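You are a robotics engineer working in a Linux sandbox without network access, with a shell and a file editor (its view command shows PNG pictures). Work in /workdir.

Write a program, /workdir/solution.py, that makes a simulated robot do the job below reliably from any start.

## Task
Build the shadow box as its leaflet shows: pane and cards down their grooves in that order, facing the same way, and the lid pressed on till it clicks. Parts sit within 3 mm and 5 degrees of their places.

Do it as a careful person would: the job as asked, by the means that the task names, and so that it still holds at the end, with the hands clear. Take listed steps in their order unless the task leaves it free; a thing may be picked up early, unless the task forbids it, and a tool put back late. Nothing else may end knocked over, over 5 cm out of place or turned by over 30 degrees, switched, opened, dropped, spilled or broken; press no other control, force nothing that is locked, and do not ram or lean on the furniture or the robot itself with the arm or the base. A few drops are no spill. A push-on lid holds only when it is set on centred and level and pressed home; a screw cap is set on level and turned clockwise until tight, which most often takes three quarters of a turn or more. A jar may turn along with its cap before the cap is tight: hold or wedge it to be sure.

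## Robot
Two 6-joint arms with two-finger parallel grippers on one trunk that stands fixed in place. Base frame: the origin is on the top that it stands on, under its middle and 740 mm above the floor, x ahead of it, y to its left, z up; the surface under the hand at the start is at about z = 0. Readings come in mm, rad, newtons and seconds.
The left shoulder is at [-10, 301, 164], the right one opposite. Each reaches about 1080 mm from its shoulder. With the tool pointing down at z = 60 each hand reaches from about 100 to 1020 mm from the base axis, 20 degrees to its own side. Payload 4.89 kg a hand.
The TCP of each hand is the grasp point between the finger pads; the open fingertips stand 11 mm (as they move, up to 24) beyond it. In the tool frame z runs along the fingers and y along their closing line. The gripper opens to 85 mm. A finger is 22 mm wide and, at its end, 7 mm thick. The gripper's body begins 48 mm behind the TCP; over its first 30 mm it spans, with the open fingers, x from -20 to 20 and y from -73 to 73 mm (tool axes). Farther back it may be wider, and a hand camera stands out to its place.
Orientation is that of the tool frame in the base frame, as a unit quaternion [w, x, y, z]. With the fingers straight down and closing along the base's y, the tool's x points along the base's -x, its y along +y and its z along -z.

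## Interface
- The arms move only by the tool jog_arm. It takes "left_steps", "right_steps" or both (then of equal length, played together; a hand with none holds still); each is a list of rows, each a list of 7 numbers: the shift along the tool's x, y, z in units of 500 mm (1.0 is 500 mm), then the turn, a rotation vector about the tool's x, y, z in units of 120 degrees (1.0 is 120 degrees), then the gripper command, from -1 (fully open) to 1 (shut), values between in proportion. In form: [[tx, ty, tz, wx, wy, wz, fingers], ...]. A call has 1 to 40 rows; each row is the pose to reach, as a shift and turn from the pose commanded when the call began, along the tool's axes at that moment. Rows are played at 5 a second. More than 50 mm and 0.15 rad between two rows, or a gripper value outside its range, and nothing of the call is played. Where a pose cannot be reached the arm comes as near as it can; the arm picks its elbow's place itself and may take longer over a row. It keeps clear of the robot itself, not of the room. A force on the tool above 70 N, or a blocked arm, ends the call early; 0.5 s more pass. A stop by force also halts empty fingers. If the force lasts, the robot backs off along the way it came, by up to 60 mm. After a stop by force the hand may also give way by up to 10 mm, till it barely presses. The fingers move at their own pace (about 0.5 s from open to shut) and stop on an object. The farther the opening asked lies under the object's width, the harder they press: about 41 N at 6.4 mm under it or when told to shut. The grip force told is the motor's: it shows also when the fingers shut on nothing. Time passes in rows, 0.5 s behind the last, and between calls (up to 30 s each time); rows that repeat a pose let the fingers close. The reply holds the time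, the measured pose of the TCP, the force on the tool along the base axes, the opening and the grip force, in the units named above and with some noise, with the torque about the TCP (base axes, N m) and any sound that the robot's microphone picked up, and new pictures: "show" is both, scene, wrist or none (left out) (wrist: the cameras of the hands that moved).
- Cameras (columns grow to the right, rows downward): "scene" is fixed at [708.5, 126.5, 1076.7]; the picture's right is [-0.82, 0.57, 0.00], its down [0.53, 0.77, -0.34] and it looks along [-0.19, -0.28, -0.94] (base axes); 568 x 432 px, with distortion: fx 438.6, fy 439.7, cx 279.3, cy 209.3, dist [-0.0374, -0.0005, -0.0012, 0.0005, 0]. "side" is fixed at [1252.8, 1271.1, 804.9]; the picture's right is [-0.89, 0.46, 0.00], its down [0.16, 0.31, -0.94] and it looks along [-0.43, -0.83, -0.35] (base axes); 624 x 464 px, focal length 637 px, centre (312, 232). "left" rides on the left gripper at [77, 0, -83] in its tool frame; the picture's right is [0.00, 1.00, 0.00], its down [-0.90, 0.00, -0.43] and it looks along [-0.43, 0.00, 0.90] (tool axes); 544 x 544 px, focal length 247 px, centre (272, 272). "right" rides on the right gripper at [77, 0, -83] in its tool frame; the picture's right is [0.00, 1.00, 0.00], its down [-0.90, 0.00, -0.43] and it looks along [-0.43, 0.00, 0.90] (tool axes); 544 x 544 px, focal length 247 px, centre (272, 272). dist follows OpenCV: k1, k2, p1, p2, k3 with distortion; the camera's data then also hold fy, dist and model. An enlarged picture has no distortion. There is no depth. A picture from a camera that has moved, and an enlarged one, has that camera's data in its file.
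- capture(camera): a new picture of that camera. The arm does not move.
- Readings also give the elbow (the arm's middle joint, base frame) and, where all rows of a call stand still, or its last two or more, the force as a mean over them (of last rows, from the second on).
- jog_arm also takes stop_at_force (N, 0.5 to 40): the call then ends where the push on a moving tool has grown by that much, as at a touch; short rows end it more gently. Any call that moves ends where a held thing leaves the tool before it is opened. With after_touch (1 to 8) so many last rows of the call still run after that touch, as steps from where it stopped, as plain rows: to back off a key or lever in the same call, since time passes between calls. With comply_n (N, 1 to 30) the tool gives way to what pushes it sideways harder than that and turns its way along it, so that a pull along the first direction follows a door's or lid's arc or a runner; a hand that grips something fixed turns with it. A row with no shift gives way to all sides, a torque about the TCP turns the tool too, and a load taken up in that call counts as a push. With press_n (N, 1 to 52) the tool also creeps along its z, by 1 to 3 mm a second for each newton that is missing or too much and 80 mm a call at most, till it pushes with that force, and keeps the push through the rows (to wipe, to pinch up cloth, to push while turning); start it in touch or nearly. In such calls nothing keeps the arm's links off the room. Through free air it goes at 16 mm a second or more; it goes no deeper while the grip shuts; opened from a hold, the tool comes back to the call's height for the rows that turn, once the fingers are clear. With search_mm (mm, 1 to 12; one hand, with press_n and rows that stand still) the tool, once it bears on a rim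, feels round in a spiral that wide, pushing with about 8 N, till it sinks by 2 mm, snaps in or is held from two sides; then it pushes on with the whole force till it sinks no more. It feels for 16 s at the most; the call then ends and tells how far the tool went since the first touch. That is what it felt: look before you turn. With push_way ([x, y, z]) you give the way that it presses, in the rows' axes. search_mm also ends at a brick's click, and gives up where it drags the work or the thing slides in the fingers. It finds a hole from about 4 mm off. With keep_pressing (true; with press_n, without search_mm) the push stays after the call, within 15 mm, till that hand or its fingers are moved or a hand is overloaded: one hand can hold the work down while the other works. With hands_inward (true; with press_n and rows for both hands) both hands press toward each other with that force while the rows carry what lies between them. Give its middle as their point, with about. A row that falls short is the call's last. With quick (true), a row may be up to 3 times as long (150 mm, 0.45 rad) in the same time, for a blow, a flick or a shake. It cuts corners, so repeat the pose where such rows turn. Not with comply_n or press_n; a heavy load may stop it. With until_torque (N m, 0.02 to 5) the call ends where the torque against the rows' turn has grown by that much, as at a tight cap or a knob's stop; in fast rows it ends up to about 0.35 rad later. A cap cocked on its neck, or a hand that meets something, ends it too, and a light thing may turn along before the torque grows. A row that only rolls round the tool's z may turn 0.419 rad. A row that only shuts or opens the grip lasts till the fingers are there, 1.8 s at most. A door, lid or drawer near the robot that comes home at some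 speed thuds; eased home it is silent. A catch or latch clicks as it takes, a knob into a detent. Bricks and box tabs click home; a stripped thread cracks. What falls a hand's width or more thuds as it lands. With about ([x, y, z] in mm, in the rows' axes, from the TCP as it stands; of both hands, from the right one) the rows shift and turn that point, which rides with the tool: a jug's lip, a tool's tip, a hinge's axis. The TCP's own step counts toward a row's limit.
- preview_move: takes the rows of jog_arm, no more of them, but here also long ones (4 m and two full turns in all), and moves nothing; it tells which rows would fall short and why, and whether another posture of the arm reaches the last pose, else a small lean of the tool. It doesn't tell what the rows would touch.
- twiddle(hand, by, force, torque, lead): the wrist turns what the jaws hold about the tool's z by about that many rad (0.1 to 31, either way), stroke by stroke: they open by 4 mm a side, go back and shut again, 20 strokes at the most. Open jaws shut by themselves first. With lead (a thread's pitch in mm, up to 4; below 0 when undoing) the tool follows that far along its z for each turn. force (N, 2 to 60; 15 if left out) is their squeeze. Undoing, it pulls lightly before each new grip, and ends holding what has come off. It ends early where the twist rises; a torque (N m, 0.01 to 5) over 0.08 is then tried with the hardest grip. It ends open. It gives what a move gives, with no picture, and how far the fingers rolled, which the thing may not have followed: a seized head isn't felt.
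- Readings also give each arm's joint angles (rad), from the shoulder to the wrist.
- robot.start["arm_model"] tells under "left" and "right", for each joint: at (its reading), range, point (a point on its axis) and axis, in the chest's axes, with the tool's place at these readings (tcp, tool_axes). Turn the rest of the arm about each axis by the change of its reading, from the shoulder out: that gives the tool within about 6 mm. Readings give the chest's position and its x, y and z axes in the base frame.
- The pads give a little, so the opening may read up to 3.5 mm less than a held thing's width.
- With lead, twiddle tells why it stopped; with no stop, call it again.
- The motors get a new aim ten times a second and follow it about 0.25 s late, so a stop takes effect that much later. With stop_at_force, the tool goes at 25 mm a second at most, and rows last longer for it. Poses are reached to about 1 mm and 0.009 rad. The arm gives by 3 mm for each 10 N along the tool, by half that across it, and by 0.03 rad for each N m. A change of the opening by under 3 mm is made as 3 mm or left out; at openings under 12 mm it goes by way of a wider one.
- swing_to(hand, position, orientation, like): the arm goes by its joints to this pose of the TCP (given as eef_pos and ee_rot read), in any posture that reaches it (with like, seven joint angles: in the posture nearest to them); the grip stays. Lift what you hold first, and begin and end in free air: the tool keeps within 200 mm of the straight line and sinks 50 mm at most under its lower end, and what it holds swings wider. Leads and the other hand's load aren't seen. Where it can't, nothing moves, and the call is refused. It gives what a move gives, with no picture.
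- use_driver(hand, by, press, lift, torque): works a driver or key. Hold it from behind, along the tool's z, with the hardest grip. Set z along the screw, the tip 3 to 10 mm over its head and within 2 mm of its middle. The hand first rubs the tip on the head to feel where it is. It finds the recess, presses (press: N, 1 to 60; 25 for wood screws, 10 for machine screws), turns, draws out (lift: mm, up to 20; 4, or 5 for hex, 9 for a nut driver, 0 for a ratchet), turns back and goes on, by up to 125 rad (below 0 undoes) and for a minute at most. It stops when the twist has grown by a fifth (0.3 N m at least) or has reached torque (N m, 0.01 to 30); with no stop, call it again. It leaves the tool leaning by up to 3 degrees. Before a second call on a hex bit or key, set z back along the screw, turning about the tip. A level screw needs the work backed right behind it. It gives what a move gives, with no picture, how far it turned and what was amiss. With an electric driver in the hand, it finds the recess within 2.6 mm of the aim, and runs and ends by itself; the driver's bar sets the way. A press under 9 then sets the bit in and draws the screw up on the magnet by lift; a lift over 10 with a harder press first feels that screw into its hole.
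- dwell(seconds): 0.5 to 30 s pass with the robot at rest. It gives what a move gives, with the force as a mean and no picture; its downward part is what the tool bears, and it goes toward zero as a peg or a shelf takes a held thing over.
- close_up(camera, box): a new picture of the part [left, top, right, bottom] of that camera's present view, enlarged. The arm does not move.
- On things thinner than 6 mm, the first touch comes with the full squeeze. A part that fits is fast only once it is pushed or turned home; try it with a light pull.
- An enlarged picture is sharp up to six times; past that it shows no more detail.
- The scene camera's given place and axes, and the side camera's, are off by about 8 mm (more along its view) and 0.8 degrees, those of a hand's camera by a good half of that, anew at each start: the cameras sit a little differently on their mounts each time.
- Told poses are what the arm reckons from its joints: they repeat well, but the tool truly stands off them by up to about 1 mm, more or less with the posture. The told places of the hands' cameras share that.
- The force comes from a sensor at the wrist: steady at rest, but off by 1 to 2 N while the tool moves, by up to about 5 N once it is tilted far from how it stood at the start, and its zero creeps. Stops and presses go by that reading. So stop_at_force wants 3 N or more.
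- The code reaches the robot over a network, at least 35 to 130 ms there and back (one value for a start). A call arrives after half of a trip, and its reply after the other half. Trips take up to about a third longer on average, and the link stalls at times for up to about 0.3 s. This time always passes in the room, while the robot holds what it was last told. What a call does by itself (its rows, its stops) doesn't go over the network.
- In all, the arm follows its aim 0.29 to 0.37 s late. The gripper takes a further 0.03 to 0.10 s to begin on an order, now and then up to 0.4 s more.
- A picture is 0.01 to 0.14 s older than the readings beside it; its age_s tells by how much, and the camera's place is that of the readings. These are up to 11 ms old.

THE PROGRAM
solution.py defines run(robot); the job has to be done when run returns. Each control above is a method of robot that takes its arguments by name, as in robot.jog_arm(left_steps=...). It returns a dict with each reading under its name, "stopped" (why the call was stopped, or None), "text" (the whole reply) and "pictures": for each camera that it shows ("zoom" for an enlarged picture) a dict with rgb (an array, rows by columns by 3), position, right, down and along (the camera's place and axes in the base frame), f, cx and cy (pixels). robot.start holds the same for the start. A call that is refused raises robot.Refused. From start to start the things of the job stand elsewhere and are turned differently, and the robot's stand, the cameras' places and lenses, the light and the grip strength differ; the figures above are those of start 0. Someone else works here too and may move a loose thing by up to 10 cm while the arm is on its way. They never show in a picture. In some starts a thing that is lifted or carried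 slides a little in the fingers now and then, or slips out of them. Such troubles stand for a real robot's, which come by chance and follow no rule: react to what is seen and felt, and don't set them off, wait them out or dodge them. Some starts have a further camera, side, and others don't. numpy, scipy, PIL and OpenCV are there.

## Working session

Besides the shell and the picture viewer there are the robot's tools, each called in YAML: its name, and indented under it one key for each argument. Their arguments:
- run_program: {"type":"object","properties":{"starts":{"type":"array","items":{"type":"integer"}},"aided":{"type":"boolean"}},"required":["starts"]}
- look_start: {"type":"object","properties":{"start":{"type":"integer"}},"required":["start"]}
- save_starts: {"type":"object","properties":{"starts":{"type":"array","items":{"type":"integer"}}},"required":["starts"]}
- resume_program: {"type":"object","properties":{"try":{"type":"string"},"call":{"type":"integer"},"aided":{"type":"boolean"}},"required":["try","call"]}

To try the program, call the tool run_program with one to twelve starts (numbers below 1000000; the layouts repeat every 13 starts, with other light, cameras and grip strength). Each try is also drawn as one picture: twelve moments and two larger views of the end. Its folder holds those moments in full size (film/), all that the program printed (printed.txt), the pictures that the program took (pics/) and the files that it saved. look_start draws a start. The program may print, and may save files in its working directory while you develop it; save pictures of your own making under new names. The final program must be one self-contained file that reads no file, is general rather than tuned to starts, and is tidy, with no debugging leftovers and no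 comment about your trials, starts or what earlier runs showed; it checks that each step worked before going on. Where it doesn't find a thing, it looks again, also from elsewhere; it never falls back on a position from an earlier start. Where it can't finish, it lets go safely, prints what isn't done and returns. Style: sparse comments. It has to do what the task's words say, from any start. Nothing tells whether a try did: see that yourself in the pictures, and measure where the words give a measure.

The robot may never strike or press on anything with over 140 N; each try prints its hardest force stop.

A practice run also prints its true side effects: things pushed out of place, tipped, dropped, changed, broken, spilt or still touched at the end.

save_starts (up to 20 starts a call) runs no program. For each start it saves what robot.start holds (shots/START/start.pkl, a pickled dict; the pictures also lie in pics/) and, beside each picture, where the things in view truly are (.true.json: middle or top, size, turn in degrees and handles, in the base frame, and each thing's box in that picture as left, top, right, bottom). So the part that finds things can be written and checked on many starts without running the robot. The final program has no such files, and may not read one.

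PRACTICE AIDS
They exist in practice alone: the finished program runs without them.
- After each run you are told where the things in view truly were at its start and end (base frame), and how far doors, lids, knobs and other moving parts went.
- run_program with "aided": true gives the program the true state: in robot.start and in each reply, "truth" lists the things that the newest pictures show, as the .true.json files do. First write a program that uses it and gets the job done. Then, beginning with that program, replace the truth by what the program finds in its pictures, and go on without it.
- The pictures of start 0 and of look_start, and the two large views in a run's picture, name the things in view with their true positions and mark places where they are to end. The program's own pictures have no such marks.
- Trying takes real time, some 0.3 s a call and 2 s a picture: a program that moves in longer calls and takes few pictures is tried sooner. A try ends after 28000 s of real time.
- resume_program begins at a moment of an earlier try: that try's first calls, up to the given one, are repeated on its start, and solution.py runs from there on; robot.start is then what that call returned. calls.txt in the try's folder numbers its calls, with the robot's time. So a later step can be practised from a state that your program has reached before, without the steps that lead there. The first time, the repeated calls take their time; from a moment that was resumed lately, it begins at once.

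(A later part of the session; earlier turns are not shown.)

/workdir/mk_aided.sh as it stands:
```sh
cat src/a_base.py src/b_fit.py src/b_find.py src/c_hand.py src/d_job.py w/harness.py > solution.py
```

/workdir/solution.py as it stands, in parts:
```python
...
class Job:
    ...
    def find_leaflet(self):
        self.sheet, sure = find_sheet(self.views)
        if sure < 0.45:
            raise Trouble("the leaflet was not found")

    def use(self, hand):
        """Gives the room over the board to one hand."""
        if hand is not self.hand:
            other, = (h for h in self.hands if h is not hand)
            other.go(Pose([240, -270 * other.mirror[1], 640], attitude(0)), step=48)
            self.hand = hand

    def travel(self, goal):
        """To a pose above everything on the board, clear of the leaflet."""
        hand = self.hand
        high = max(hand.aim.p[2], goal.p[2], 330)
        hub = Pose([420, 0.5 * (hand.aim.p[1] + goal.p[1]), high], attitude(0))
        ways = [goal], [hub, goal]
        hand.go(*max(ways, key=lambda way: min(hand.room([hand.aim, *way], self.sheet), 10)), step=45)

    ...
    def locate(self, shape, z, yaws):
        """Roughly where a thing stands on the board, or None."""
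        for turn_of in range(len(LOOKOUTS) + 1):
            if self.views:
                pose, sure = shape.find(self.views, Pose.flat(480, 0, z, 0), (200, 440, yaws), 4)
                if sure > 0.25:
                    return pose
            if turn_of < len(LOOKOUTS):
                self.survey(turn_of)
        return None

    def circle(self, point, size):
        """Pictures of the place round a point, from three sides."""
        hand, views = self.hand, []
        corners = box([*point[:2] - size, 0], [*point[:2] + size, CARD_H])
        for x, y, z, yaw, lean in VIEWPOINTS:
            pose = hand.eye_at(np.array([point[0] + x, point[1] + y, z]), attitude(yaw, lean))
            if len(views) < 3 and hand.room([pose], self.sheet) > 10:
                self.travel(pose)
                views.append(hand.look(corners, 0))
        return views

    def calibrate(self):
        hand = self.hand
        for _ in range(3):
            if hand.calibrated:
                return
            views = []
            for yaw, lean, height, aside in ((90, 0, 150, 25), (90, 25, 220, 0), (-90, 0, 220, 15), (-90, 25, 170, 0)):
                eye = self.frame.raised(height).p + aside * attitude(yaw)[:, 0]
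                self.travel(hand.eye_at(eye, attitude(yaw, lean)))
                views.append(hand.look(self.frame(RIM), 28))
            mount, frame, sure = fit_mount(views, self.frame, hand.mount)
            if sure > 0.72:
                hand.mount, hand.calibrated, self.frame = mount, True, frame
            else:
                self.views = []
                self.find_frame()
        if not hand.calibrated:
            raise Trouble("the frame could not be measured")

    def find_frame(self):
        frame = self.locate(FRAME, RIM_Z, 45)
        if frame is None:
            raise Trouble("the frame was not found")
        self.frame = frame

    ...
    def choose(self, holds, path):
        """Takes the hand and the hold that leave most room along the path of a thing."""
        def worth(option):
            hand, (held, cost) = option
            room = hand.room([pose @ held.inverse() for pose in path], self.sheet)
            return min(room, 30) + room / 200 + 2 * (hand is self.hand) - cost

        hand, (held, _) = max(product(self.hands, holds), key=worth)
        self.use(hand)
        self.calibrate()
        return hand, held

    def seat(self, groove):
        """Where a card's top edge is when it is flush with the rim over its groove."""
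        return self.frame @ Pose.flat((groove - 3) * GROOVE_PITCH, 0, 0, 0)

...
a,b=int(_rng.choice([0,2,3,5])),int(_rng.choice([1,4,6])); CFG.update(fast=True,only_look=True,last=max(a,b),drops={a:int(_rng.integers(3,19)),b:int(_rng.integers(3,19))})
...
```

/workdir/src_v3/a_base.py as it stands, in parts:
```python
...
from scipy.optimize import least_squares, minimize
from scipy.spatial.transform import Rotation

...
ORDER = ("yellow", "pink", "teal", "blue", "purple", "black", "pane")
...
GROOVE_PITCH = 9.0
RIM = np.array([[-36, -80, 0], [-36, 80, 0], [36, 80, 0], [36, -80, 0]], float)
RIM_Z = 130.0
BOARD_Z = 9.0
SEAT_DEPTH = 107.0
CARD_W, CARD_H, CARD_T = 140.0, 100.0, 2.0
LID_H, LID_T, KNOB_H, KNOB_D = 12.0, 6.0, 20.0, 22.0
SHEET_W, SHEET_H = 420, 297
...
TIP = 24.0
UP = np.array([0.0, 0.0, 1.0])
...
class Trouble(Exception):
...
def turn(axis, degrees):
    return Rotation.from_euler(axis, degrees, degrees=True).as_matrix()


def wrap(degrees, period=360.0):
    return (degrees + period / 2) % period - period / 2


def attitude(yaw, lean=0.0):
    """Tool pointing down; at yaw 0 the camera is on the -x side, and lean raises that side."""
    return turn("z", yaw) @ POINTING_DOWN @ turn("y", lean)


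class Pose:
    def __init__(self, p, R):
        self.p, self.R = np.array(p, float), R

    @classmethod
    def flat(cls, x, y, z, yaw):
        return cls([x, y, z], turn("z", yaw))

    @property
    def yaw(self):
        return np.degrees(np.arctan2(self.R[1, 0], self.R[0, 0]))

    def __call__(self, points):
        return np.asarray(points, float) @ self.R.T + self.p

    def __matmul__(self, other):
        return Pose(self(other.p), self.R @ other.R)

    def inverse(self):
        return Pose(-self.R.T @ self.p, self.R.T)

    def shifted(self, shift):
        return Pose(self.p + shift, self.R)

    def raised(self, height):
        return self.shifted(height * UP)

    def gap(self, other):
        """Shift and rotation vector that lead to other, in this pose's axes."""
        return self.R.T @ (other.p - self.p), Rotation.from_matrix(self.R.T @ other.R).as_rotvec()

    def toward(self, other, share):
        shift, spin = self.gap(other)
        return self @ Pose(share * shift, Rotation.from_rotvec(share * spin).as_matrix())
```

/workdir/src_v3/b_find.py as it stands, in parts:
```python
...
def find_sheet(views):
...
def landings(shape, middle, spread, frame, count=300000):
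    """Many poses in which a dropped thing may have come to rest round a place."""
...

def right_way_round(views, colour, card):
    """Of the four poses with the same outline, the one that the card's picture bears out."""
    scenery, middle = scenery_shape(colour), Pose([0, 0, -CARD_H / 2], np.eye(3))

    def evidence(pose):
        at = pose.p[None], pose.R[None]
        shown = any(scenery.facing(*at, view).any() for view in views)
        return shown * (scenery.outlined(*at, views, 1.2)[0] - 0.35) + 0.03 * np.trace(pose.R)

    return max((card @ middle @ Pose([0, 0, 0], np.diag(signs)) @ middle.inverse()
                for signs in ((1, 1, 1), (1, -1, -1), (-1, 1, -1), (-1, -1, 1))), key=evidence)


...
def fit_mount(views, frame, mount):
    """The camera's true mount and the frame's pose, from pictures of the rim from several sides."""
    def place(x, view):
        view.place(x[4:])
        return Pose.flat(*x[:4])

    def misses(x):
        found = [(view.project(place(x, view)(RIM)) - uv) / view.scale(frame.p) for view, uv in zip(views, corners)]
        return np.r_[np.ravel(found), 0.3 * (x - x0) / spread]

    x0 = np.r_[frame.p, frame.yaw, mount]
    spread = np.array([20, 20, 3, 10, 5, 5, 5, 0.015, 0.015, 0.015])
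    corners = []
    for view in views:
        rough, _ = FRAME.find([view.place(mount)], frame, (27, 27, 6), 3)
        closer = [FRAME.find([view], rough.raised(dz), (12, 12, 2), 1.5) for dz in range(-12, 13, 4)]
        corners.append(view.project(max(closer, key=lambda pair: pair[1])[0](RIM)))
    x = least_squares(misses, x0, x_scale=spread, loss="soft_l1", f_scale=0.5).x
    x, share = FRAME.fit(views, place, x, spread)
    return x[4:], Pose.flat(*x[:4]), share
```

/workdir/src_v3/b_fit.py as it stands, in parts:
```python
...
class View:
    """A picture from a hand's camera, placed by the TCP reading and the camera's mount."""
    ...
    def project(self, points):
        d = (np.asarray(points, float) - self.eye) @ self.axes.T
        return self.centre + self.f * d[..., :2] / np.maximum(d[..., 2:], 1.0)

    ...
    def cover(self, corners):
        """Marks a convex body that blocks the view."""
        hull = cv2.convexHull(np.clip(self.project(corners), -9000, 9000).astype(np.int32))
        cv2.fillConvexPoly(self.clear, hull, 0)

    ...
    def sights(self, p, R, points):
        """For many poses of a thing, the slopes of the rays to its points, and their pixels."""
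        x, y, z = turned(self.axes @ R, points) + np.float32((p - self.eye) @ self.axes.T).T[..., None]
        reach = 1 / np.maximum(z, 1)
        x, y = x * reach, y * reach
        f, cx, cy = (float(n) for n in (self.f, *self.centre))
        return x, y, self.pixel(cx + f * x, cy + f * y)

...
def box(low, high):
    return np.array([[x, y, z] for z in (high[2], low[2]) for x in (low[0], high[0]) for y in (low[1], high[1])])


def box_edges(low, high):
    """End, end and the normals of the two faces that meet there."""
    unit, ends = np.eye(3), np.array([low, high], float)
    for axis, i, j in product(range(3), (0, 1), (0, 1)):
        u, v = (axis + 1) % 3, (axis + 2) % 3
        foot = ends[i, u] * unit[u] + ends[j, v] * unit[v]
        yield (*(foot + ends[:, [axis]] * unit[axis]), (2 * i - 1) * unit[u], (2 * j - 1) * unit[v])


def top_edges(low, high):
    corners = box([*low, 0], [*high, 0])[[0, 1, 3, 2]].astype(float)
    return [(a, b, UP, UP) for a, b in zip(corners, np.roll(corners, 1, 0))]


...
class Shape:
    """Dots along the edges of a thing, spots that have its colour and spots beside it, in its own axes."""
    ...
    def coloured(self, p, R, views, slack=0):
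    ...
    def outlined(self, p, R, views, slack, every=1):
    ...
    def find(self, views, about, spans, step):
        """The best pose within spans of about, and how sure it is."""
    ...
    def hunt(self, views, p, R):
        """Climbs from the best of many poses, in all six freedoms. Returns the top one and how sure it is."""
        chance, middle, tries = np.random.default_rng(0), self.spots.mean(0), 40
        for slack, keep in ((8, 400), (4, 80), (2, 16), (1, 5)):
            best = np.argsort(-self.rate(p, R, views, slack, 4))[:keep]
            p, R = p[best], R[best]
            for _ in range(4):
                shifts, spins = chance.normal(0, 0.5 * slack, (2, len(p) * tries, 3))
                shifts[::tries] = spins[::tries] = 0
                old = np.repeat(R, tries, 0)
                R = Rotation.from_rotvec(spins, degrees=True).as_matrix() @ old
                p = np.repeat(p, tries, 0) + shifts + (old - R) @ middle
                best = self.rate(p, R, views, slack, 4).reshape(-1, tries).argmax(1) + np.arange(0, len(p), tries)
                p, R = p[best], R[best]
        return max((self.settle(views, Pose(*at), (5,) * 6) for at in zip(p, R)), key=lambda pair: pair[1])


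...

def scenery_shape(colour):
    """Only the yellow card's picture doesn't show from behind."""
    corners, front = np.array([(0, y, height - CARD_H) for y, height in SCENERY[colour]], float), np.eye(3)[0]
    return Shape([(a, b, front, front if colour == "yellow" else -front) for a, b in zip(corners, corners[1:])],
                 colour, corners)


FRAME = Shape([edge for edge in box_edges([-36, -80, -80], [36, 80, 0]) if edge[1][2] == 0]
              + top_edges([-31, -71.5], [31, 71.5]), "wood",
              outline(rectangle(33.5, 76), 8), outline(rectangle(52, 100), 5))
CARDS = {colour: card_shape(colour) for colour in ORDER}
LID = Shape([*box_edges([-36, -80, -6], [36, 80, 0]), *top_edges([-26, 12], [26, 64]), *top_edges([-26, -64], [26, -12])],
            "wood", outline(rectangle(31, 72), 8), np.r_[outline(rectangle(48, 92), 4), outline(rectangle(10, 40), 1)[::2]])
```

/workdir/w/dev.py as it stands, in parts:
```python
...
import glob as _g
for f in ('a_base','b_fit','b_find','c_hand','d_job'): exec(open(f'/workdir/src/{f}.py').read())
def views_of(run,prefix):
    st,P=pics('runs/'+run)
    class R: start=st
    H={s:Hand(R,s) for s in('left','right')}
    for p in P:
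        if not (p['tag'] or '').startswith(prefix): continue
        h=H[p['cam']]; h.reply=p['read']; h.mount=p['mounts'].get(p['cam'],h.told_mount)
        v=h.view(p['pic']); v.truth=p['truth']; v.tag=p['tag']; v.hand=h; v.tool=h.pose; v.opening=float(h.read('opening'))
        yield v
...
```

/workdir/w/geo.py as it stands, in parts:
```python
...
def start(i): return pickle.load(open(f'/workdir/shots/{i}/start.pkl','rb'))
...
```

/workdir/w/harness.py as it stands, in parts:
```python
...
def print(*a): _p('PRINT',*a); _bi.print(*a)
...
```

```bash
cd /workdir && python3 - <<'E'
import re
def sub(path,a,b,n=1):
    s=open(path).read(); assert s.count(a)>=1,(path,a); open(path,'w').write(s.replace(a,b) if n==0 else s.replace(a,b,n))
A='src/a_base.py'
sub(A,"from scipy.spatial.transform import Rotation","from scipy.spatial import cKDTree\nfrom scipy.spatial.distance import cdist\nfrom scipy.spatial.transform import Rotation")
sub(A,"SEAT_DEPTH = 107.0\n","SUNK = 7.0\n")
sub(A,"""    def gap(self, other):""","""    def advanced(self, length):
        \"\"\"Shifted along its own z.\"\"\"
        return self.shifted(length * self.R[:, 2])

    def gap(self, other):""")
sub(A,"""    def __call__(self, points):""","""    @property
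    def tilt(self):
        return np.degrees(np.arccos(min(abs(self.R[2, 2]), 1)))

    def __call__(self, points):""")
B='src/b_fit.py'
sub(B,"""def box_edges(low, high):""","""def solid(low, high, step):
    \"\"\"Points that fill a box.\"\"\"
    axes = [np.linspace(a, b, int(np.ceil((b - a) / step)) + 1) for a, b in zip(low, high)]
    return np.stack(np.meshgrid(*axes), -1).reshape(-1, 3)


def box_edges(low, high):""")
sub(B,"""        chance, middle, tries = np.random.default_rng(0), self.spots.mean(0), 40
""","""        chance, middle, tries = np.random.default_rng(0), self.spots.mean(0), 40
        shown = sum(view.clear.take(view.sights(p, R, middle[None])[2][:, 0]) for view in views)
        enough = shown >= min(shown.max(), 2)
        p, R = p[enough], R[enough]
""")
sub(B,"""def scenery_shape(colour):""","""def top_edge_shape(colour):
    return Shape(top_edges([-CARD_T / 2, -62], [CARD_T / 2, 62]), colour, solid([0, -62, 0], [0, 62, 0], 3),
                 solid([-2.5, -62, 0], [2.5, 62, 0], 6))


def scenery_shape(colour):""")
F='src/b_find.py'
sub(F,"""def right_way_round(""","""def guesses(pose, pivot, shift, angles, count=6000):
    \"\"\"Many poses near one, shifted and turned about a point in its own axes.\"\"\"
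    chance = np.random.default_rng(0)
    R = pose.R @ Rotation.from_rotvec(chance.normal(0, angles, (count, 3)), degrees=True).as_matrix()
    return pose(pivot) - R @ pivot + chance.normal(0, shift, (count, 3)), R


def shows_in_groove(view, colour, seat):
    \"\"\"How clearly a card's top edge shows down in its groove, from 0 to 1.\"\"\"
    edge, places = top_edge_shape(colour), seat(solid([-2, 0, -SUNK], [2, 0, -SUNK], 0.25))
    at = places, np.tile(seat.R, (len(places), 1, 1)), [view]
    return np.max(edge.coloured(*at) * edge.outlined(*at, 0.3))


def right_way_round(""")
E
cat > src/c_hand.py <<'E'


# ---------------------------------------------------------------- arms

def heading(pose):
    return np.degrees(np.arctan2(-pose.R[0, 1], pose.R[1, 1]))


def between(a, b, share):
    """A tool pose on the way from a to b; the wrist turns by way of yaw 0, clear of its stops."""
    yaw_a, yaw_b = heading(a), heading(b)
    tilt = Pose(a.p, turn("z", -yaw_a) @ a.R).toward(Pose(b.p, turn("z", -yaw_b) @ b.R), share)
    return Pose(tilt.p, turn("z", yaw_a + share * (yaw_b - yaw_a)) @ tilt.R)


def tipped(point, R):
    """The tool pose with its shut fingertips at a point."""
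    return Pose(point, R).advanced(-TIP)


def gripper(aperture):
    """Balls that fill the gripper and its camera: x, y, z in the tool's axes, and radius."""
    half = aperture / 2
    finger = [(x, half + 4, z, 4) for x in (-7, 0, 7) for z in range(-9, 22, 6)]
    finger += [(x, *ball) for x in (-5, 5)
               for ball in ((half + 10, -16, 10), (half + 17, -29, 16), (half / 2 + 36, -48, 16), (50, -69, 17))]
    body = [(0, 0, -85, 42), (45, 0, -105, 25), (77, 0, -95, 30)]
    return np.r_[finger, np.multiply(finger, (1, -1, 1, 1)), body]


def placed(balls, pose):
    return np.c_[pose(balls[:, :3]), balls[:, 3]]


def clearance(balls, things):
    """The least gap between the balls and the board or the points of things."""
    return (np.minimum(things.query(balls[:, :3])[0], balls[:, 2] - BOARD_Z) - balls[:, 3]).min()


def apart(balls, others):
    return (cdist(balls[:, :3], others[:, :3]) - balls[:, 3:] - others[:, 3]).min()


class Hand:
    def __init__(self, robot, side):
        self.robot, self.side = robot, side
        self.outward = 1.0 if side == "left" else -1.0
        self.reply = robot.start
        self.aperture = float(np.clip(self.read("opening"), 0, 85))
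        model = robot.start["arm_model"][side]
        self.shoulder = np.add(model["point"][0], robot.start["chest position"])
        picture = robot.start["pictures"][side]
        told = np.array([picture[k] for k in ("right", "down", "along")], float)
        self.mount = np.r_[told @ (picture["position"] - self.pose.p), 0, 0, 0]
        self.told_in_tool = told @ self.pose.R
        self.aim = self.source = self.pose

    def read(self, name):
        return np.array(self.reply[f"{self.side}_{name}"], float)

    @property
    def pose(self):
        w, x, y, z = self.read("ee_rot")
        return Pose(self.read("eef_pos"), Rotation.from_quat([x, y, z, w]).as_matrix())

    @property
    def holding(self):
        return self.aperture == 0 and self.read("opening") > 0.8

    def eye_at(self, eye, R):
        """The tool pose that puts the camera at eye."""
        return Pose(eye - R @ self.told_in_tool.T @ self.mount[:3], R)

    def play(self, poses, **options):
        fingers = 1 - 2 * self.aperture / 85
        rows = [[float(v) for v in (*shift / 500, *spin / np.radians(120), fingers)]
                for shift, spin in map(self.aim.gap, poses)]
        self.reply = self.robot.jog_arm(**{self.side + "_steps": rows}, show="none", **options)
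        # The joints come to rest somewhere near their aim, so the readings correct it only in part.
        stopped, miss = self.reply["stopped"], np.linalg.norm(self.pose.p - poses[-1].p)
        self.aim = self.pose if stopped or miss > 15 else poses[-1].toward(self.pose, 0.3 * (miss < 2))
        return stopped

    def move(self, goal, step=30.0, **options):
        """A straight move that eases in and out. Returns why it stopped, if it did."""
        shift, spin = self.aim.gap(between(self.aim, goal, 0.25))
        rows = 6.4 * max(np.linalg.norm(shift) / step, np.linalg.norm(spin) / 0.13)
        if rows > 37:
            return self.move(between(self.aim, goal, 0.5), step, **options) or self.move(goal, step, **options)
        shares = (1 - np.cos(np.linspace(0, np.pi, int(rows) + 2)[1:])) / 2
        return self.play([between(self.aim, goal, s) for s in shares] + [goal], **options)

    def creep(self, goal, step, force):
        """Steady small steps that end at a touch. Returns why they stopped, if they did."""
        rows = int(np.clip(np.ceil(np.linalg.norm(goal.p - self.aim.p) / step), 1, 39))
        return self.play([self.aim.toward(goal, k / rows) for k in range(1, rows + 1)] + [goal], stop_at_force=force)

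    def go(self, *goals, step=30.0, **options):
        for goal in goals:
            stopped = self.move(goal, step, **options)
            shift, spin = self.pose.gap(goal)
            if stopped or np.linalg.norm(shift) > 8 or np.linalg.norm(spin) > 0.06:
                raise Trouble(f"the {self.side} arm did not get through: {stopped or 'it fell short'}")

    def rise(self, height):
        if self.aim.p[2] < height:
            self.go(self.aim.raised(height - self.aim.p[2]))

    def settle(self, goal, point=(0, 0, TIP), within=0.45):
        """Stays at the goal till a point that rides with the tool is there, seen from above."""
        for _ in range(6):
            if np.linalg.norm((self.pose(point) - goal(point))[:2]) < within:
                break
            self.play([goal, goal])

    def fingers(self, aperture, rows=4):
        self.aperture = aperture
        self.play([self.aim] * rows)

    def shut(self):
        self.fingers(0)
        self.source = self.aim
        if not self.holding:
            raise Trouble("the fingers shut on nothing")

    def view(self, picture):
        view, inner = View(picture, self.pose.p, self.mount), float(self.read("opening")) / 2
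        tip = TIP - 13 * (inner / 42.5) ** 2
        for side in (np.array([1, 1, 1]), np.array([1, -1, 1])):
            view.cover(self.pose(side * box([-12, inner - 1, -20], [12, inner + 11, tip])))
            view.cover(self.pose(side * box([-18, inner + 2, -60], [18, inner + 26, tip - 36])))
            view.cover(self.pose(side * box([-20, 0, -70], [20, 72, -48])))
        return view

    def look(self, points=None, margin=12):
        """A picture, enlarged round the points if there are any."""
        if points is None:
            return self.view(self.robot.capture(camera=self.side)["pictures"][self.side])
        whole = self.robot.start["pictures"][self.side]
        axes = self.told_in_tool @ self.pose.R.T
        guess = View({**whole, **dict(zip(("right", "down", "along"), axes))}, self.pose.p, self.mount)
        uv = np.clip(guess.project(points).reshape(-1, 2), 0, guess.size)
        side = int(np.clip(np.ptp(uv, axis=0).max() + 2 * margin, guess.size.min() / 6, guess.size.min()))
        corner = np.clip((uv.min(0) + uv.max(0) - side) / 2, 0, guess.size - side).astype(int)
        part = [int(v) for v in (*corner, *(corner + side))]
        return self.view(self.robot.close_up(camera=self.side, box=part)["pictures"]["zoom"])

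    def links(self, pose):
        """The arm at a tool pose as balls, and how much is to spare in its reach and its joints."""
        mirror = np.array([1, -self.outward, 1])
        base, (x, y, z) = self.shoulder * mirror, pose.R.T * mirror
        wrist = pose.p * mirror - 242 * z
        d = wrist - base
        pan = np.arctan2(d[1], d[0]) - np.arcsin(134 / max(np.hypot(d[0], d[1]), 135))
        ahead, inward = turn("z", np.degrees(pan)).T[:2]
        link = np.cross(inward, -z)
        knuckle = wrist - 100 * link / np.linalg.norm(link)
        out, up = (knuckle - base) @ ahead, knuckle[2] - base[2]
        span = np.hypot(out, up)
        rise = np.arctan2(up, out) + np.arccos(min((425 ** 2 + span ** 2 - 392 ** 2) / (2 * 425 * span), 1))
        elbow = base + 425 * (np.cos(rise) * ahead + np.sin(rise) * UP)
        capsules = [(base + 38 * inward, base + 178 * inward, 62),
                    (base + 138 * inward, elbow + 138 * inward, 50),
                    (elbow + 20 * inward, elbow + 150 * inward, 60),
                    (elbow, knuckle - 127 * inward, 42),
                    (knuckle - 127 * inward, knuckle, 42),
                    (knuckle, wrist, 42),
                    (wrist - 20 * z, wrist + 125 * z, 45)]
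        level = np.degrees(pan) + self.outward * heading(pose)
        roll = level + wrap(np.degrees(np.arctan2(-self.outward * link @ y, -link @ x)) - level)
        spare = min(800 - span, span - 200, 3.5 * (172 - abs(roll)), 300 * (np.linalg.norm(link) - 0.25))
        return np.concatenate([np.linspace([*a * mirror, r], [*b * mirror, r], 12) for a, b, r in capsules]), spare

    def room(self, path, things):
        """The least that is to spare along a path of tool poses, in reach or towards things."""
        poses = [path[0]] + [between(a, b, s) for a, b in zip(path, path[1:]) for s in (0.25, 0.5, 0.75, 1)]
        balls, spares = zip(*map(self.links, poses))
        return min(*spares, clearance(np.concatenate(balls), things))
E
cat > src/c_plan.py <<'E'


# ---------------------------------------------------------------- holds

# A hold is the thing's pose in the tool's axes; each comes with a cost.
CARD_HOLDS = [(tipped(aside * attitude(yaw)[:, 0] - 27 * UP, attitude(yaw, lean)).inverse(), cost)
              for yaw in (90, -90) for lean, aside, cost in ((-10, 0, 0), (-20, 0, 3), (-20, 25, 8))]
LID_HOLDS = [(tipped(UP, attitude(yaw)).inverse(), 0) for yaw in (90, -90)]
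SCOOP_APERTURE = 26

CARD_BOX = [-CARD_T / 2, -CARD_W / 2, -CARD_H], [CARD_T / 2, CARD_W / 2, 0]
CARD_BODY = solid(*CARD_BOX, 3)
HOLDER_BODY = np.concatenate([solid([-11, y - 8, -CARD_H], [11, y + 8, 16 - CARD_H], 3) for y in (-40, 40)])
LID_BODY = np.r_[solid([-36, -80, -LID_H], [36, 80, 0], 4), solid([-8, -8, 0], [8, 8, KNOB_H], 4)]
FRAME_BODY = np.concatenate([solid([-48, -92, -121], [48, 92, -109], 4)] + [
    sign * solid(corner, [36, 80, 0], 4)
    for sign in np.array([[1, 1, 1], [-1, -1, 1]]) for corner in ([31, -80, -110], [-36, 71, -110])])
SHEET_BODY = solid([0, -SHEET_W / 2, 0], [0, SHEET_W / 2, SHEET_H + 3], 10)


def scoops(card):
    """Ways to take a card by a short side: a cost, the hold, and the last poses of the tool's approach.

    Where the tool can't lie in the card's plane, one finger goes under the edge and the card swings into line.
    """
    for side, yaw, slant, miss in product((-1, 1), (-90, 90), range(45, 136, 15), range(-45, 46, 9)):
        R = turn("x", -side * slant) @ attitude(yaw)
        askew = R @ turn("x", miss)
        tilt = np.degrees(np.arccos(np.clip(-card.R[2] @ askew[:, 2], -1, 1)))
        for down, depth in product((0, 15, 32, 50, 68, 85, 100) if tilt < 58 else (), (24, 17, 13, 10)):
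            edge = np.array([0, side * CARD_W / 2, -down])
            tip = edge + depth * R[:, 2]
            if 7 < -tip[2] < CARD_H - 7:
                grasp = card @ tipped(edge + askew @ [0, np.clip(0.3 * miss, -9, 9), depth], askew)
                near = grasp.shifted(-7 * card.R @ R[:, 2])
                cost = 100 / depth + abs(miss) / 12 + max(tilt - 40, 0) / 8 + abs(slant - 70) / 40
                yield cost, tipped(tip, R).inverse(), [near.advanced(-50), near.advanced(-20), near, grasp]


def meeting(giver, held, hold, middle):
    """The card's pose at which the two tools lean apart evenly, each to its own side."""
    given, taken = held.R[2], hold.R[2]
    y, z = (v / np.linalg.norm(v) for v in (giver.outward * (taken - given), -taken - given))
    return Pose(middle, np.array([np.cross(y, z), y, z])).advanced(CARD_H / 2)


def lookouts(card, hold):
    return [card @ hold.inverse().shifted([x, 0, 110]) for x in (-75, 75)]
E
cat > src/d_job.py <<'E'


# ---------------------------------------------------------------- the job

# Camera places: for the whole board x, y to the hand's side, z and lean; round a point x, y, z, yaw and lean.
SURVEYS = [(210, 0, 480, -20), (380, 120, 480, -5), (300, -100, 420, -15)]
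VIEWPOINTS = [(40, -110, 370, 90, 0), (40, 110, 370, -90, 0), (-130, 0, 400, 0, -10), (110, 0, 370, 0, 15),
              (0, 0, 400, 0, 0), (-170, 60, 400, 0, -20), (-170, -60, 400, 0, -20)]
SAFE_Z = 330.0
ATTEMPTS = 6


class Job:
    def __init__(self, robot):
        self.robot = robot
        self.hands = [Hand(robot, side) for side in ("left", "right")]
        self.hand = self.leaflet = self.frame = self.lid = None
        self.views, self.stands, self.groove = [], {}, 0

    def other(self, hand):
        return self.hands[hand is self.hands[0]]

    def park(self, hand):
        hand.go(Pose([240, 270 * hand.outward, 640], attitude(0)), step=48)

    def use(self, hand):
        """Gives the room over the board to one hand."""
        if hand is not self.hand:
            self.park(self.other(hand))
            self.hand = hand

    def travel(self, goal, hand=None):
        """To a pose above everything on the board, clear of the leaflet."""
        hand = hand or self.hand
        high = max(hand.aim.p[2], goal.p[2], SAFE_Z)
        hub = Pose([420, 0.5 * (hand.aim.p[1] + goal.p[1]), high], attitude(0))
        ways = [goal], [hub, goal]
        hand.go(*max(ways, key=lambda way: min(hand.room([hand.aim, *way], self.leaflet), 10)), step=45)

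    # ------------------------------------------------------------ looking

    def find_leaflet(self):
        views = [hand.view(self.robot.start["pictures"][hand.side]) for hand in self.hands]
        for _ in range(3):
            sheet, sure = find_sheet(views)
            if sure > 0.45:
                self.leaflet = cKDTree(sheet(SHEET_BODY))
                return
            for hand in self.hands:
                hand.go(hand.aim.raised(40) @ Pose([0, 0, 0], turn("y", 15)))
            views = [hand.look() for hand in self.hands]
        raise Trouble("the leaflet was not found")

    def survey(self, x, aside, z, lean):
        middle = self.frame.p[1] if self.frame else 0
        own = self.hand.outward
        y = own * max(own * middle + aside, -40)
        self.travel(self.hand.eye_at(np.array([x, y, z]), attitude(0, lean)))
        self.views = [self.hand.look(box([330, middle + dy - 110, BOARD_Z], [620, middle + dy + 110, RIM_Z]))
                      for dy in (-220, 0, 220)]

    def locate(self, shape, z, yaws):
        """Roughly where a thing stands on the board, or None."""
        for place in [None] * bool(self.views) + SURVEYS:
            if place:
                self.survey(*place)
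            pose, sure = shape.find(self.views, Pose.flat(480, 0, z, 0), (200, 440, yaws), 4)
            if sure > 0.25:
                return Pose.flat(*pose.p[:2], z, pose.yaw)
        return None

    def find_frame(self):
        self.views = []
        frame = self.locate(FRAME, RIM_Z, 45)
        if frame is None:
            raise Trouble("the frame was not found")
        self.frame = frame

    def calibrate(self):
        """Measures how the hand's camera truly sits, on the frame's rim."""
        hand = self.hand
        for _ in range(3):
            views = []
            for yaw, lean, height, aside in ((90, 0, 150, 25), (90, 25, 220, 0), (-90, 0, 220, 15), (-90, 25, 170, 0)):
                eye = self.frame.raised(height).p + aside * attitude(yaw)[:, 0]
                self.travel(hand.eye_at(eye, attitude(yaw, lean)))
                views.append(hand.look(self.frame(RIM), 28))
            mount, frame, sure = fit_mount(views, self.frame, hand.mount)
            if sure > 0.72:
                hand.mount, self.frame = mount, frame
                return
            self.find_frame()
        raise Trouble("the frame could not be measured")

    def prepare(self):
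        self.find_leaflet()
        self.use(self.hands[0])
        self.find_frame()
        for hand in self.hands:
            self.use(hand)
            self.calibrate()
        self.views = []
        self.stands = {colour: self.locate(CARDS[colour], BOARD_Z + CARD_H, 8) for colour in ORDER}
        self.lid = self.locate(LID, BOARD_Z + LID_H, 90)

    def see_frame(self, spot, load=None):
        """Measures the frame with the tool at a spot in its axes; load, in the tool's axes, blocks the view."""
        hand = self.hand
        for _ in range(4):
            self.travel(self.frame @ spot)
            for points, spans, step in ((self.frame(RIM), (12, 12, 5), 1.5), (None, (130, 130, 45), 4)):
                view = hand.look(points, 28)
                if load is not None:
                    view.cover(hand.pose(load))
                frame, sure = FRAME.find([view], self.frame, spans, step)
                if sure > (0.5 if step < 2 else 0.35):
                    moved = np.linalg.norm(frame(RIM) - self.frame(RIM), axis=1).max()
                    self.frame = frame
                    if moved < 6 and step < 2:
                        return view
                    break
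            else:
                self.find_frame()
        raise Trouble("the frame could not be measured")

    def circle(self, point, size):
        """Pictures of the place round a point, from three sides."""
        hand, views = self.hand, []
        corners = box([*point[:2] - size, 0], [*point[:2] + size, max(CARD_H, point[2] + 70)])
        for x, y, z, yaw, lean in VIEWPOINTS:
            pose = hand.eye_at(np.array([point[0] + x, point[1] + y, z]), attitude(yaw, lean))
            if len(views) < 3 and hand.room([pose], self.leaflet) > 10:
                self.travel(pose)
                views.append(hand.look(corners, 0))
        return views

    def search(self, shape, places):
        """Looks round each place, then all over the board, for a thing in any pose. Returns it and its pictures."""
        middle = shape.spots.mean(0)
        for x, y in [place[:2] for place in places] + list(product((400, 560), (0, -280, 280))):
            place = np.array([x, y, BOARD_Z])
            self.use(self.hands[int(y < 0)])
            views = self.circle(place, 160)
            pose, sure = shape.hunt(views, *landings(shape, place, 200, self.frame)) if views else (None, 0)
            views = self.circle(pose(middle), 90) if sure > 0.2 else []
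            if views:
                pose, sure = shape.hunt(views, *guesses(pose, middle, 6, 6))
                if sure > 0.35:
                    return pose, views
        raise Trouble("it was not found")

    def clutter(self, target):
        """The points of all that stands on the board, and of the target."""
        parts = [target, self.leaflet.data, self.frame(FRAME_BODY)]
        parts += [stand(HOLDER_BODY) for stand in self.stands.values() if stand]
        parts += [self.seat(groove).raised(-SUNK)(CARD_BODY) for groove in range(self.groove)]
        parts += [self.stands[colour](CARD_BODY) for colour in ORDER[self.groove + 1:] if self.stands[colour]]
        return cKDTree(np.concatenate(parts + ([self.lid(LID_BODY)] if self.lid else [])))

    # ------------------------------------------------------------ taking

    def choose(self, holds, path):
        """Takes the hand and the hold that leave most room along the path of a thing."""
        def worth(option):
            hand, (held, cost) = option
            room = hand.room([pose @ held.inverse() for pose in path], self.leaflet)
            return min(room, 30) + room / 200 + 2 * (hand is self.hand) - cost

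        hand, (held, _) = max(product(self.hands, holds), key=worth)
        self.use(hand)
        return hand, held

    def grip(self, hand, thing, held):
        """Comes in along the thing's z and shuts on it. Returns the hold as it turned out."""
        grasp = thing @ held.inverse()
        hand.go(thing.advanced(38) @ held.inverse())
        hand.go(grasp, stop_at_force=5)
        hand.settle(grasp)
        hand.shut()
        return hand.pose.inverse() @ thing

    def seat(self, groove):
        """Where a card's top edge is when it is flush with the rim over its groove."""
        return self.frame @ Pose.flat((groove - 3) * GROOVE_PITCH, 0, 0, 0)

    def way_in(self):
        seat = self.seat(self.groove)
        return [seat.raised(145), seat.raised(30)]

    def pick_card(self):
        """Takes the card out of its holder. Returns the hold."""
        colour = ORDER[self.groove]
        card = self.stands[colour]
        over = card.shifted([-55, 0, 150])
        hand, held = self.choose(CARD_HOLDS, [self.way_in()[0], over, card, card.raised(150), *self.way_in()])
        hand.aperture = 30
        self.travel(over @ held.inverse())
        card, sure = CARDS[colour].find([hand.look(card(box([-8, -80, -CARD_H], [8, 80, 0])))], card, (18, 18, 5), 1.5)
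        if sure < 0.45:
            raise Trouble("it does not stand in its holder")
        self.stands[colour] = Pose.flat(*card([0, 0, -85])[:2], BOARD_Z + CARD_H, card.yaw)
        held = self.grip(hand, self.stands[colour], held)
        hand.go(hand.aim.raised(152))
        return held

    def fetch_card(self, places):
        """Finds the card however it lies and gets it by its top edge. Returns the hold."""
        colour = ORDER[self.groove]
        card, views = self.search(CARDS[colour], places)
        card = right_way_round(views, colour, card)
        things = self.clutter(card(CARD_BODY))
        for aperture, hand, (held, _) in product((30, 12), (self.hand, self.other(self.hand)), CARD_HOLDS):
            path = [card.advanced(height) @ held.inverse() for height in (38, 25, 12, 0)]
            fingers = np.concatenate([placed(gripper(aperture), pose) for pose in path])
            way = [path[0].raised(200), path[0], path[-1], path[-1].raised(200)]
            if (card.R[2, 2] > 0 and path[0].tilt < 58 and clearance(fingers, things) > 1
                    and hand.room(way, things) > 5
                    and hand.room([pose @ held.inverse() for pose in self.way_in()], self.leaflet) > 5):
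                self.use(hand)
                hand.aperture = aperture
                self.travel(Pose([*path[0].p[:2], SAFE_Z], path[0].R))
                held = self.grip(hand, card, held)
                hand.rise(SAFE_Z)
                return held
        return self.hand_over(self.scoop(card, things))

    def scoop(self, card, things):
        """Takes a card by a short side. Returns the hold, which is only rough."""
        balls, options = gripper(SCOOP_APERTURE), []
        for cost, held, path in scoops(card):
            gap = clearance(np.concatenate([placed(balls, pose) for pose in path]), things)
            if gap > 0.3:
                options.append((cost - min(gap, 2.5), held, path))
        for (_, held, path), hand in product(sorted(options, key=lambda option: option[0]), self.hands):
            high = Pose([*path[0].p[:2], SAFE_Z], path[0].R)
            if hand.room([high, path[0], path[-1]], things) > 5 and self.plan_meeting(hand, held):
                self.use(hand)
                hand.aperture = SCOOP_APERTURE
                self.travel(high)
                hand.go(path[0])
                hand.go(path[-2], stop_at_force=5)
                hand.settle(path[-2])
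                hand.creep(path[-1], 1.5, 4)
                hand.shut()
                hand.go(hand.aim.raised(100), step=8)
                hand.rise(SAFE_Z)
                return held
        raise Trouble("the fingers can't get at it where it lies")

    def plan_meeting(self, giver, held):
        """Where the card can pass to the other hand, and that hand's hold; None if nowhere."""
        taker, options = self.other(giver), []
        for (hold, cost), x in product(CARD_HOLDS, (470, 540)):
            card = meeting(giver, held, hold, [x, 0, 270])
            giving, taking = card @ held.inverse(), [*lookouts(card, hold), card @ hold.inverse()]
            own = np.r_[placed(gripper(30), giving), giver.links(giving)[0]]
            gap = min(apart(own, np.r_[placed(gripper(30), pose), taker.links(pose)[0]]) for pose in taking)
            room = min(gap, giver.room([giving], self.leaflet),
                       taker.room(taking + [pose @ hold.inverse() for pose in self.way_in()], self.leaflet))
            if room > 8:
                options.append((cost - min(room, 40), card, hold))
        return min(options, key=lambda option: option[0])[1:] if options else None

    def hand_over(self, held):
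        """The other hand measures the card and takes it by its top edge. Returns that hold."""
        giver, taker, colour = self.hand, self.other(self.hand), ORDER[self.groove]
        taker.aperture = 30
        for _ in range(3):
            plan = self.plan_meeting(giver, held)
            if plan is None:
                break
            expected, hold = plan
            self.travel(expected @ held.inverse())
            views = []
            for pose in lookouts(expected, hold):
                self.travel(pose, taker)
                views.append(taker.look(expected(box([0, -90, -CARD_H - 20], [0, 90, 20]))))
                views[-1].cover(giver.pose(box([-12, -10, -15], [12, 10, TIP])))
                views[-1].cover(giver.pose(box([-20, -45, -70], [20, 45, -12])))
            card, sure = CARDS[colour].hunt(views, *guesses(expected, held.inverse()([0, 0, TIP]), 3, (12, 3, 3)))
            if sure < 0.35:
                break
            held = giver.pose.inverse() @ card
            if np.linalg.norm(card(box(*CARD_BOX)) - expected(box(*CARD_BOX)), axis=1).max() < 20:
                hold = self.grip(taker, card, hold)
                taker.source = (self.stands[colour] or self.seat(self.groove)) @ hold.inverse()
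                giver.fingers(30)
                giver.go(giver.aim.advanced(-90))
                self.use(taker)
                return hold
            self.park(taker)
        raise Trouble("it could not be passed to the other hand")

    def pick_lid(self, places):
        """Takes the lid by its knob. Returns the hold."""
        lid, self.lid = self.lid or self.search(LID, places)[0], None
        if abs(wrap(lid.yaw - self.frame.yaw)) > 90:
            lid = lid @ Pose.flat(0, 0, 0, 180)
        if lid.tilt > 50:
            raise Trouble("its knob is out of reach")
        hand, held = self.choose(LID_HOLDS, [self.frame.raised(130), lid.raised(150), lid, lid.raised(160),
                                             self.frame.raised(50), self.frame])
        hand.aperture = 50
        self.travel(lid.raised(150) @ held.inverse())
        for height in (150, 60) if lid.tilt < 3 and lid.p[2] < BOARD_Z + LID_H + 4 else ():
            hand.go(lid.raised(height) @ held.inverse())
            lid, sure = LID.find([hand.look(lid(RIM), 25)], lid, (24, 24, 8), 3)
            if sure < 0.4:
                raise Trouble("it does not lie where it was seen")
            lid = Pose.flat(*lid.p[:2], BOARD_Z + LID_H, lid.yaw)
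        held = self.grip(hand, lid, held)
        if abs(hand.read("opening") - KNOB_D) > 4:
            raise Trouble("the fingers missed its knob")
        hand.rise(210)
        return held

    # ------------------------------------------------------------ putting

    def put_card(self, held):
        hand = self.hand
        for aside in (0, 2, -2, 4, -4):
            over = self.frame.inverse() @ self.seat(self.groove).raised(CARD_H) @ held.inverse().shifted([0, aside, 0])
            self.see_frame(over.raised(45), held(box([-2.5, -73, -CARD_H - 10], [2.5, 73, 0])))
            over = self.frame @ over
            if not hand.move(over.raised(14), stop_at_force=4):
                hand.settle(over.raised(14), held([0, 0, -CARD_H]))
                if not hand.creep(over.raised(-14), 1.2, 4):
                    break
            if not hand.holding:
                raise Trouble("it slipped out of the fingers")
            hand.go(over.raised(45))
        else:
            raise Trouble("it does not go into its groove")
        lowest = hand.aim(box([-11, 0, TIP], [11, 0, TIP]))[:, 2].min()
        hand.move(hand.aim.raised(self.frame.p[2] + 2 - lowest), stop_at_force=10)
        hand.fingers(14)
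        hand.go(hand.aim.raised(40))

    def seated(self, least):
        """Whether the card shows in its groove and a fingertip finds nothing standing out over it."""
        hand, held = self.choose(CARD_HOLDS, self.way_in())
        hand.aperture = 30
        view = self.see_frame(held.inverse().raised(145))
        seat = self.seat(self.groove)
        if shows_in_groove(view, ORDER[self.groove], seat) < least:
            return False
        hand.aperture = 0
        tips = held.inverse()([0, 0, TIP])
        touch = seat @ held.inverse().raised(6 - tips[2])
        hand.go(touch.raised(100))
        blocked = hand.move(touch, stop_at_force=4)
        hand.rise(260)
        return not blocked

    def put_lid(self, held):
        hand = self.hand
        over = held.inverse().raised(LID_T)
        self.see_frame(over.shifted([130, 0, 110]), held(box([-37, -81, -LID_H], [37, 81, 0])))
        over = self.frame @ over
        hand.go(over.raised(45))
        hand.go(over.raised(14), stop_at_force=6)
        hand.settle(over.raised(14))
        hand.creep(over.raised(-4), 1.5, 6)
        for force in (25, 38, 50):
            hand.play([hand.aim] * 10, press_n=force)
            if "snap" in str(hand.reply.get("heard")):
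                break
        else:
            hand.aim = hand.pose
            raise Trouble("it did not click")
        hand.aim = hand.pose
        hand.fingers(50)
        hand.move(hand.aim.raised(40))
        hand.aim = hand.pose
        hand.go(hand.aim.raised(80))
        lid, sure = LID.find([hand.look(self.frame(RIM), 20)], self.frame.raised(LID_T), (8, 8, 4), 1.5)
        if sure < 0.3:
            raise Trouble("it does not show on the frame")

    def clear(self):
        """Lays back what is still held and parks both hands."""
        for hand in self.hands:
            hand.fingers(hand.aperture, 2)
        for hand in sorted(self.hands, key=lambda hand: hand.holding):
            hand.aim = hand.pose
            if hand.holding:
                hand.rise(SAFE_Z)
                self.travel(Pose([*hand.source.p[:2], SAFE_Z], hand.source.R), hand)
                hand.move(hand.source, stop_at_force=5)
            hand.fingers(max(hand.aperture, hand.read("opening") + 14 * (hand.aperture == 0)))
            hand.move(hand.aim.advanced(-40))
            hand.rise(SAFE_Z)
            self.park(hand)

    def whereabouts(self, home):
        """The places to search for a part that was lost on the way from its home."""
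        last = self.hand.pose.p
        return [(last + home.p) / 2, home.p, self.frame.p] if home else [last, self.frame.p]

    def fit_card(self, groove):
        self.groove, stand = groove, self.stands[ORDER[groove]]
        places = [] if stand else self.whereabouts(None)
        for _ in range(ATTEMPTS):
            try:
                self.put_card(self.fetch_card(places) if places else self.pick_card())
                if self.seated(0.2):
                    return
                raise Trouble("it is not down in its groove")
            except Trouble as trouble:
                print(f"{ORDER[groove]}: {trouble}")
                places = self.whereabouts(stand)
                self.clear()
            if self.seated(0.35):
                return
        raise Trouble(f"the {ORDER[groove]} piece could not be fitted")

    def fit_lid(self):
        self.groove, home = len(ORDER), self.lid
        places = self.whereabouts(home)
        for _ in range(ATTEMPTS):
            try:
                return self.put_lid(self.pick_lid(places))
            except Trouble as trouble:
                print(f"lid: {trouble}")
                places = self.whereabouts(home)
                self.clear()
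        raise Trouble("the lid could not be fitted")


def run(robot):
    job, left = Job(robot), [*ORDER, "lid"]
    try:
        job.prepare()
        for groove, colour in enumerate(ORDER):
            job.fit_card(groove)
            left.remove(colour)
        job.fit_lid()
        left.remove("lid")
    except (Trouble, robot.Refused) as trouble:
        print(f"Not done: {', '.join(left)}. Stopped because {trouble}.")
    try:
        job.clear()
    except (Trouble, robot.Refused) as trouble:
        print(f"The hands could not be parked: {trouble}.")
E
sed -i "s/for f in ('a_base','b_fit','b_find','c_hand','d_job')/for f in ('a_base','b_fit','b_find','c_hand','c_plan','d_job')/; s/h.mount=p\['mounts'\].get(p\['cam'\],h.told_mount)/h.mount=p['mounts'].get(p['cam'],h.mount)/" w/dev.py; ls src
```

```text
a_base.py
b_find.py
b_fit.py
c_hand.py
c_plan.py
d_job.py
```

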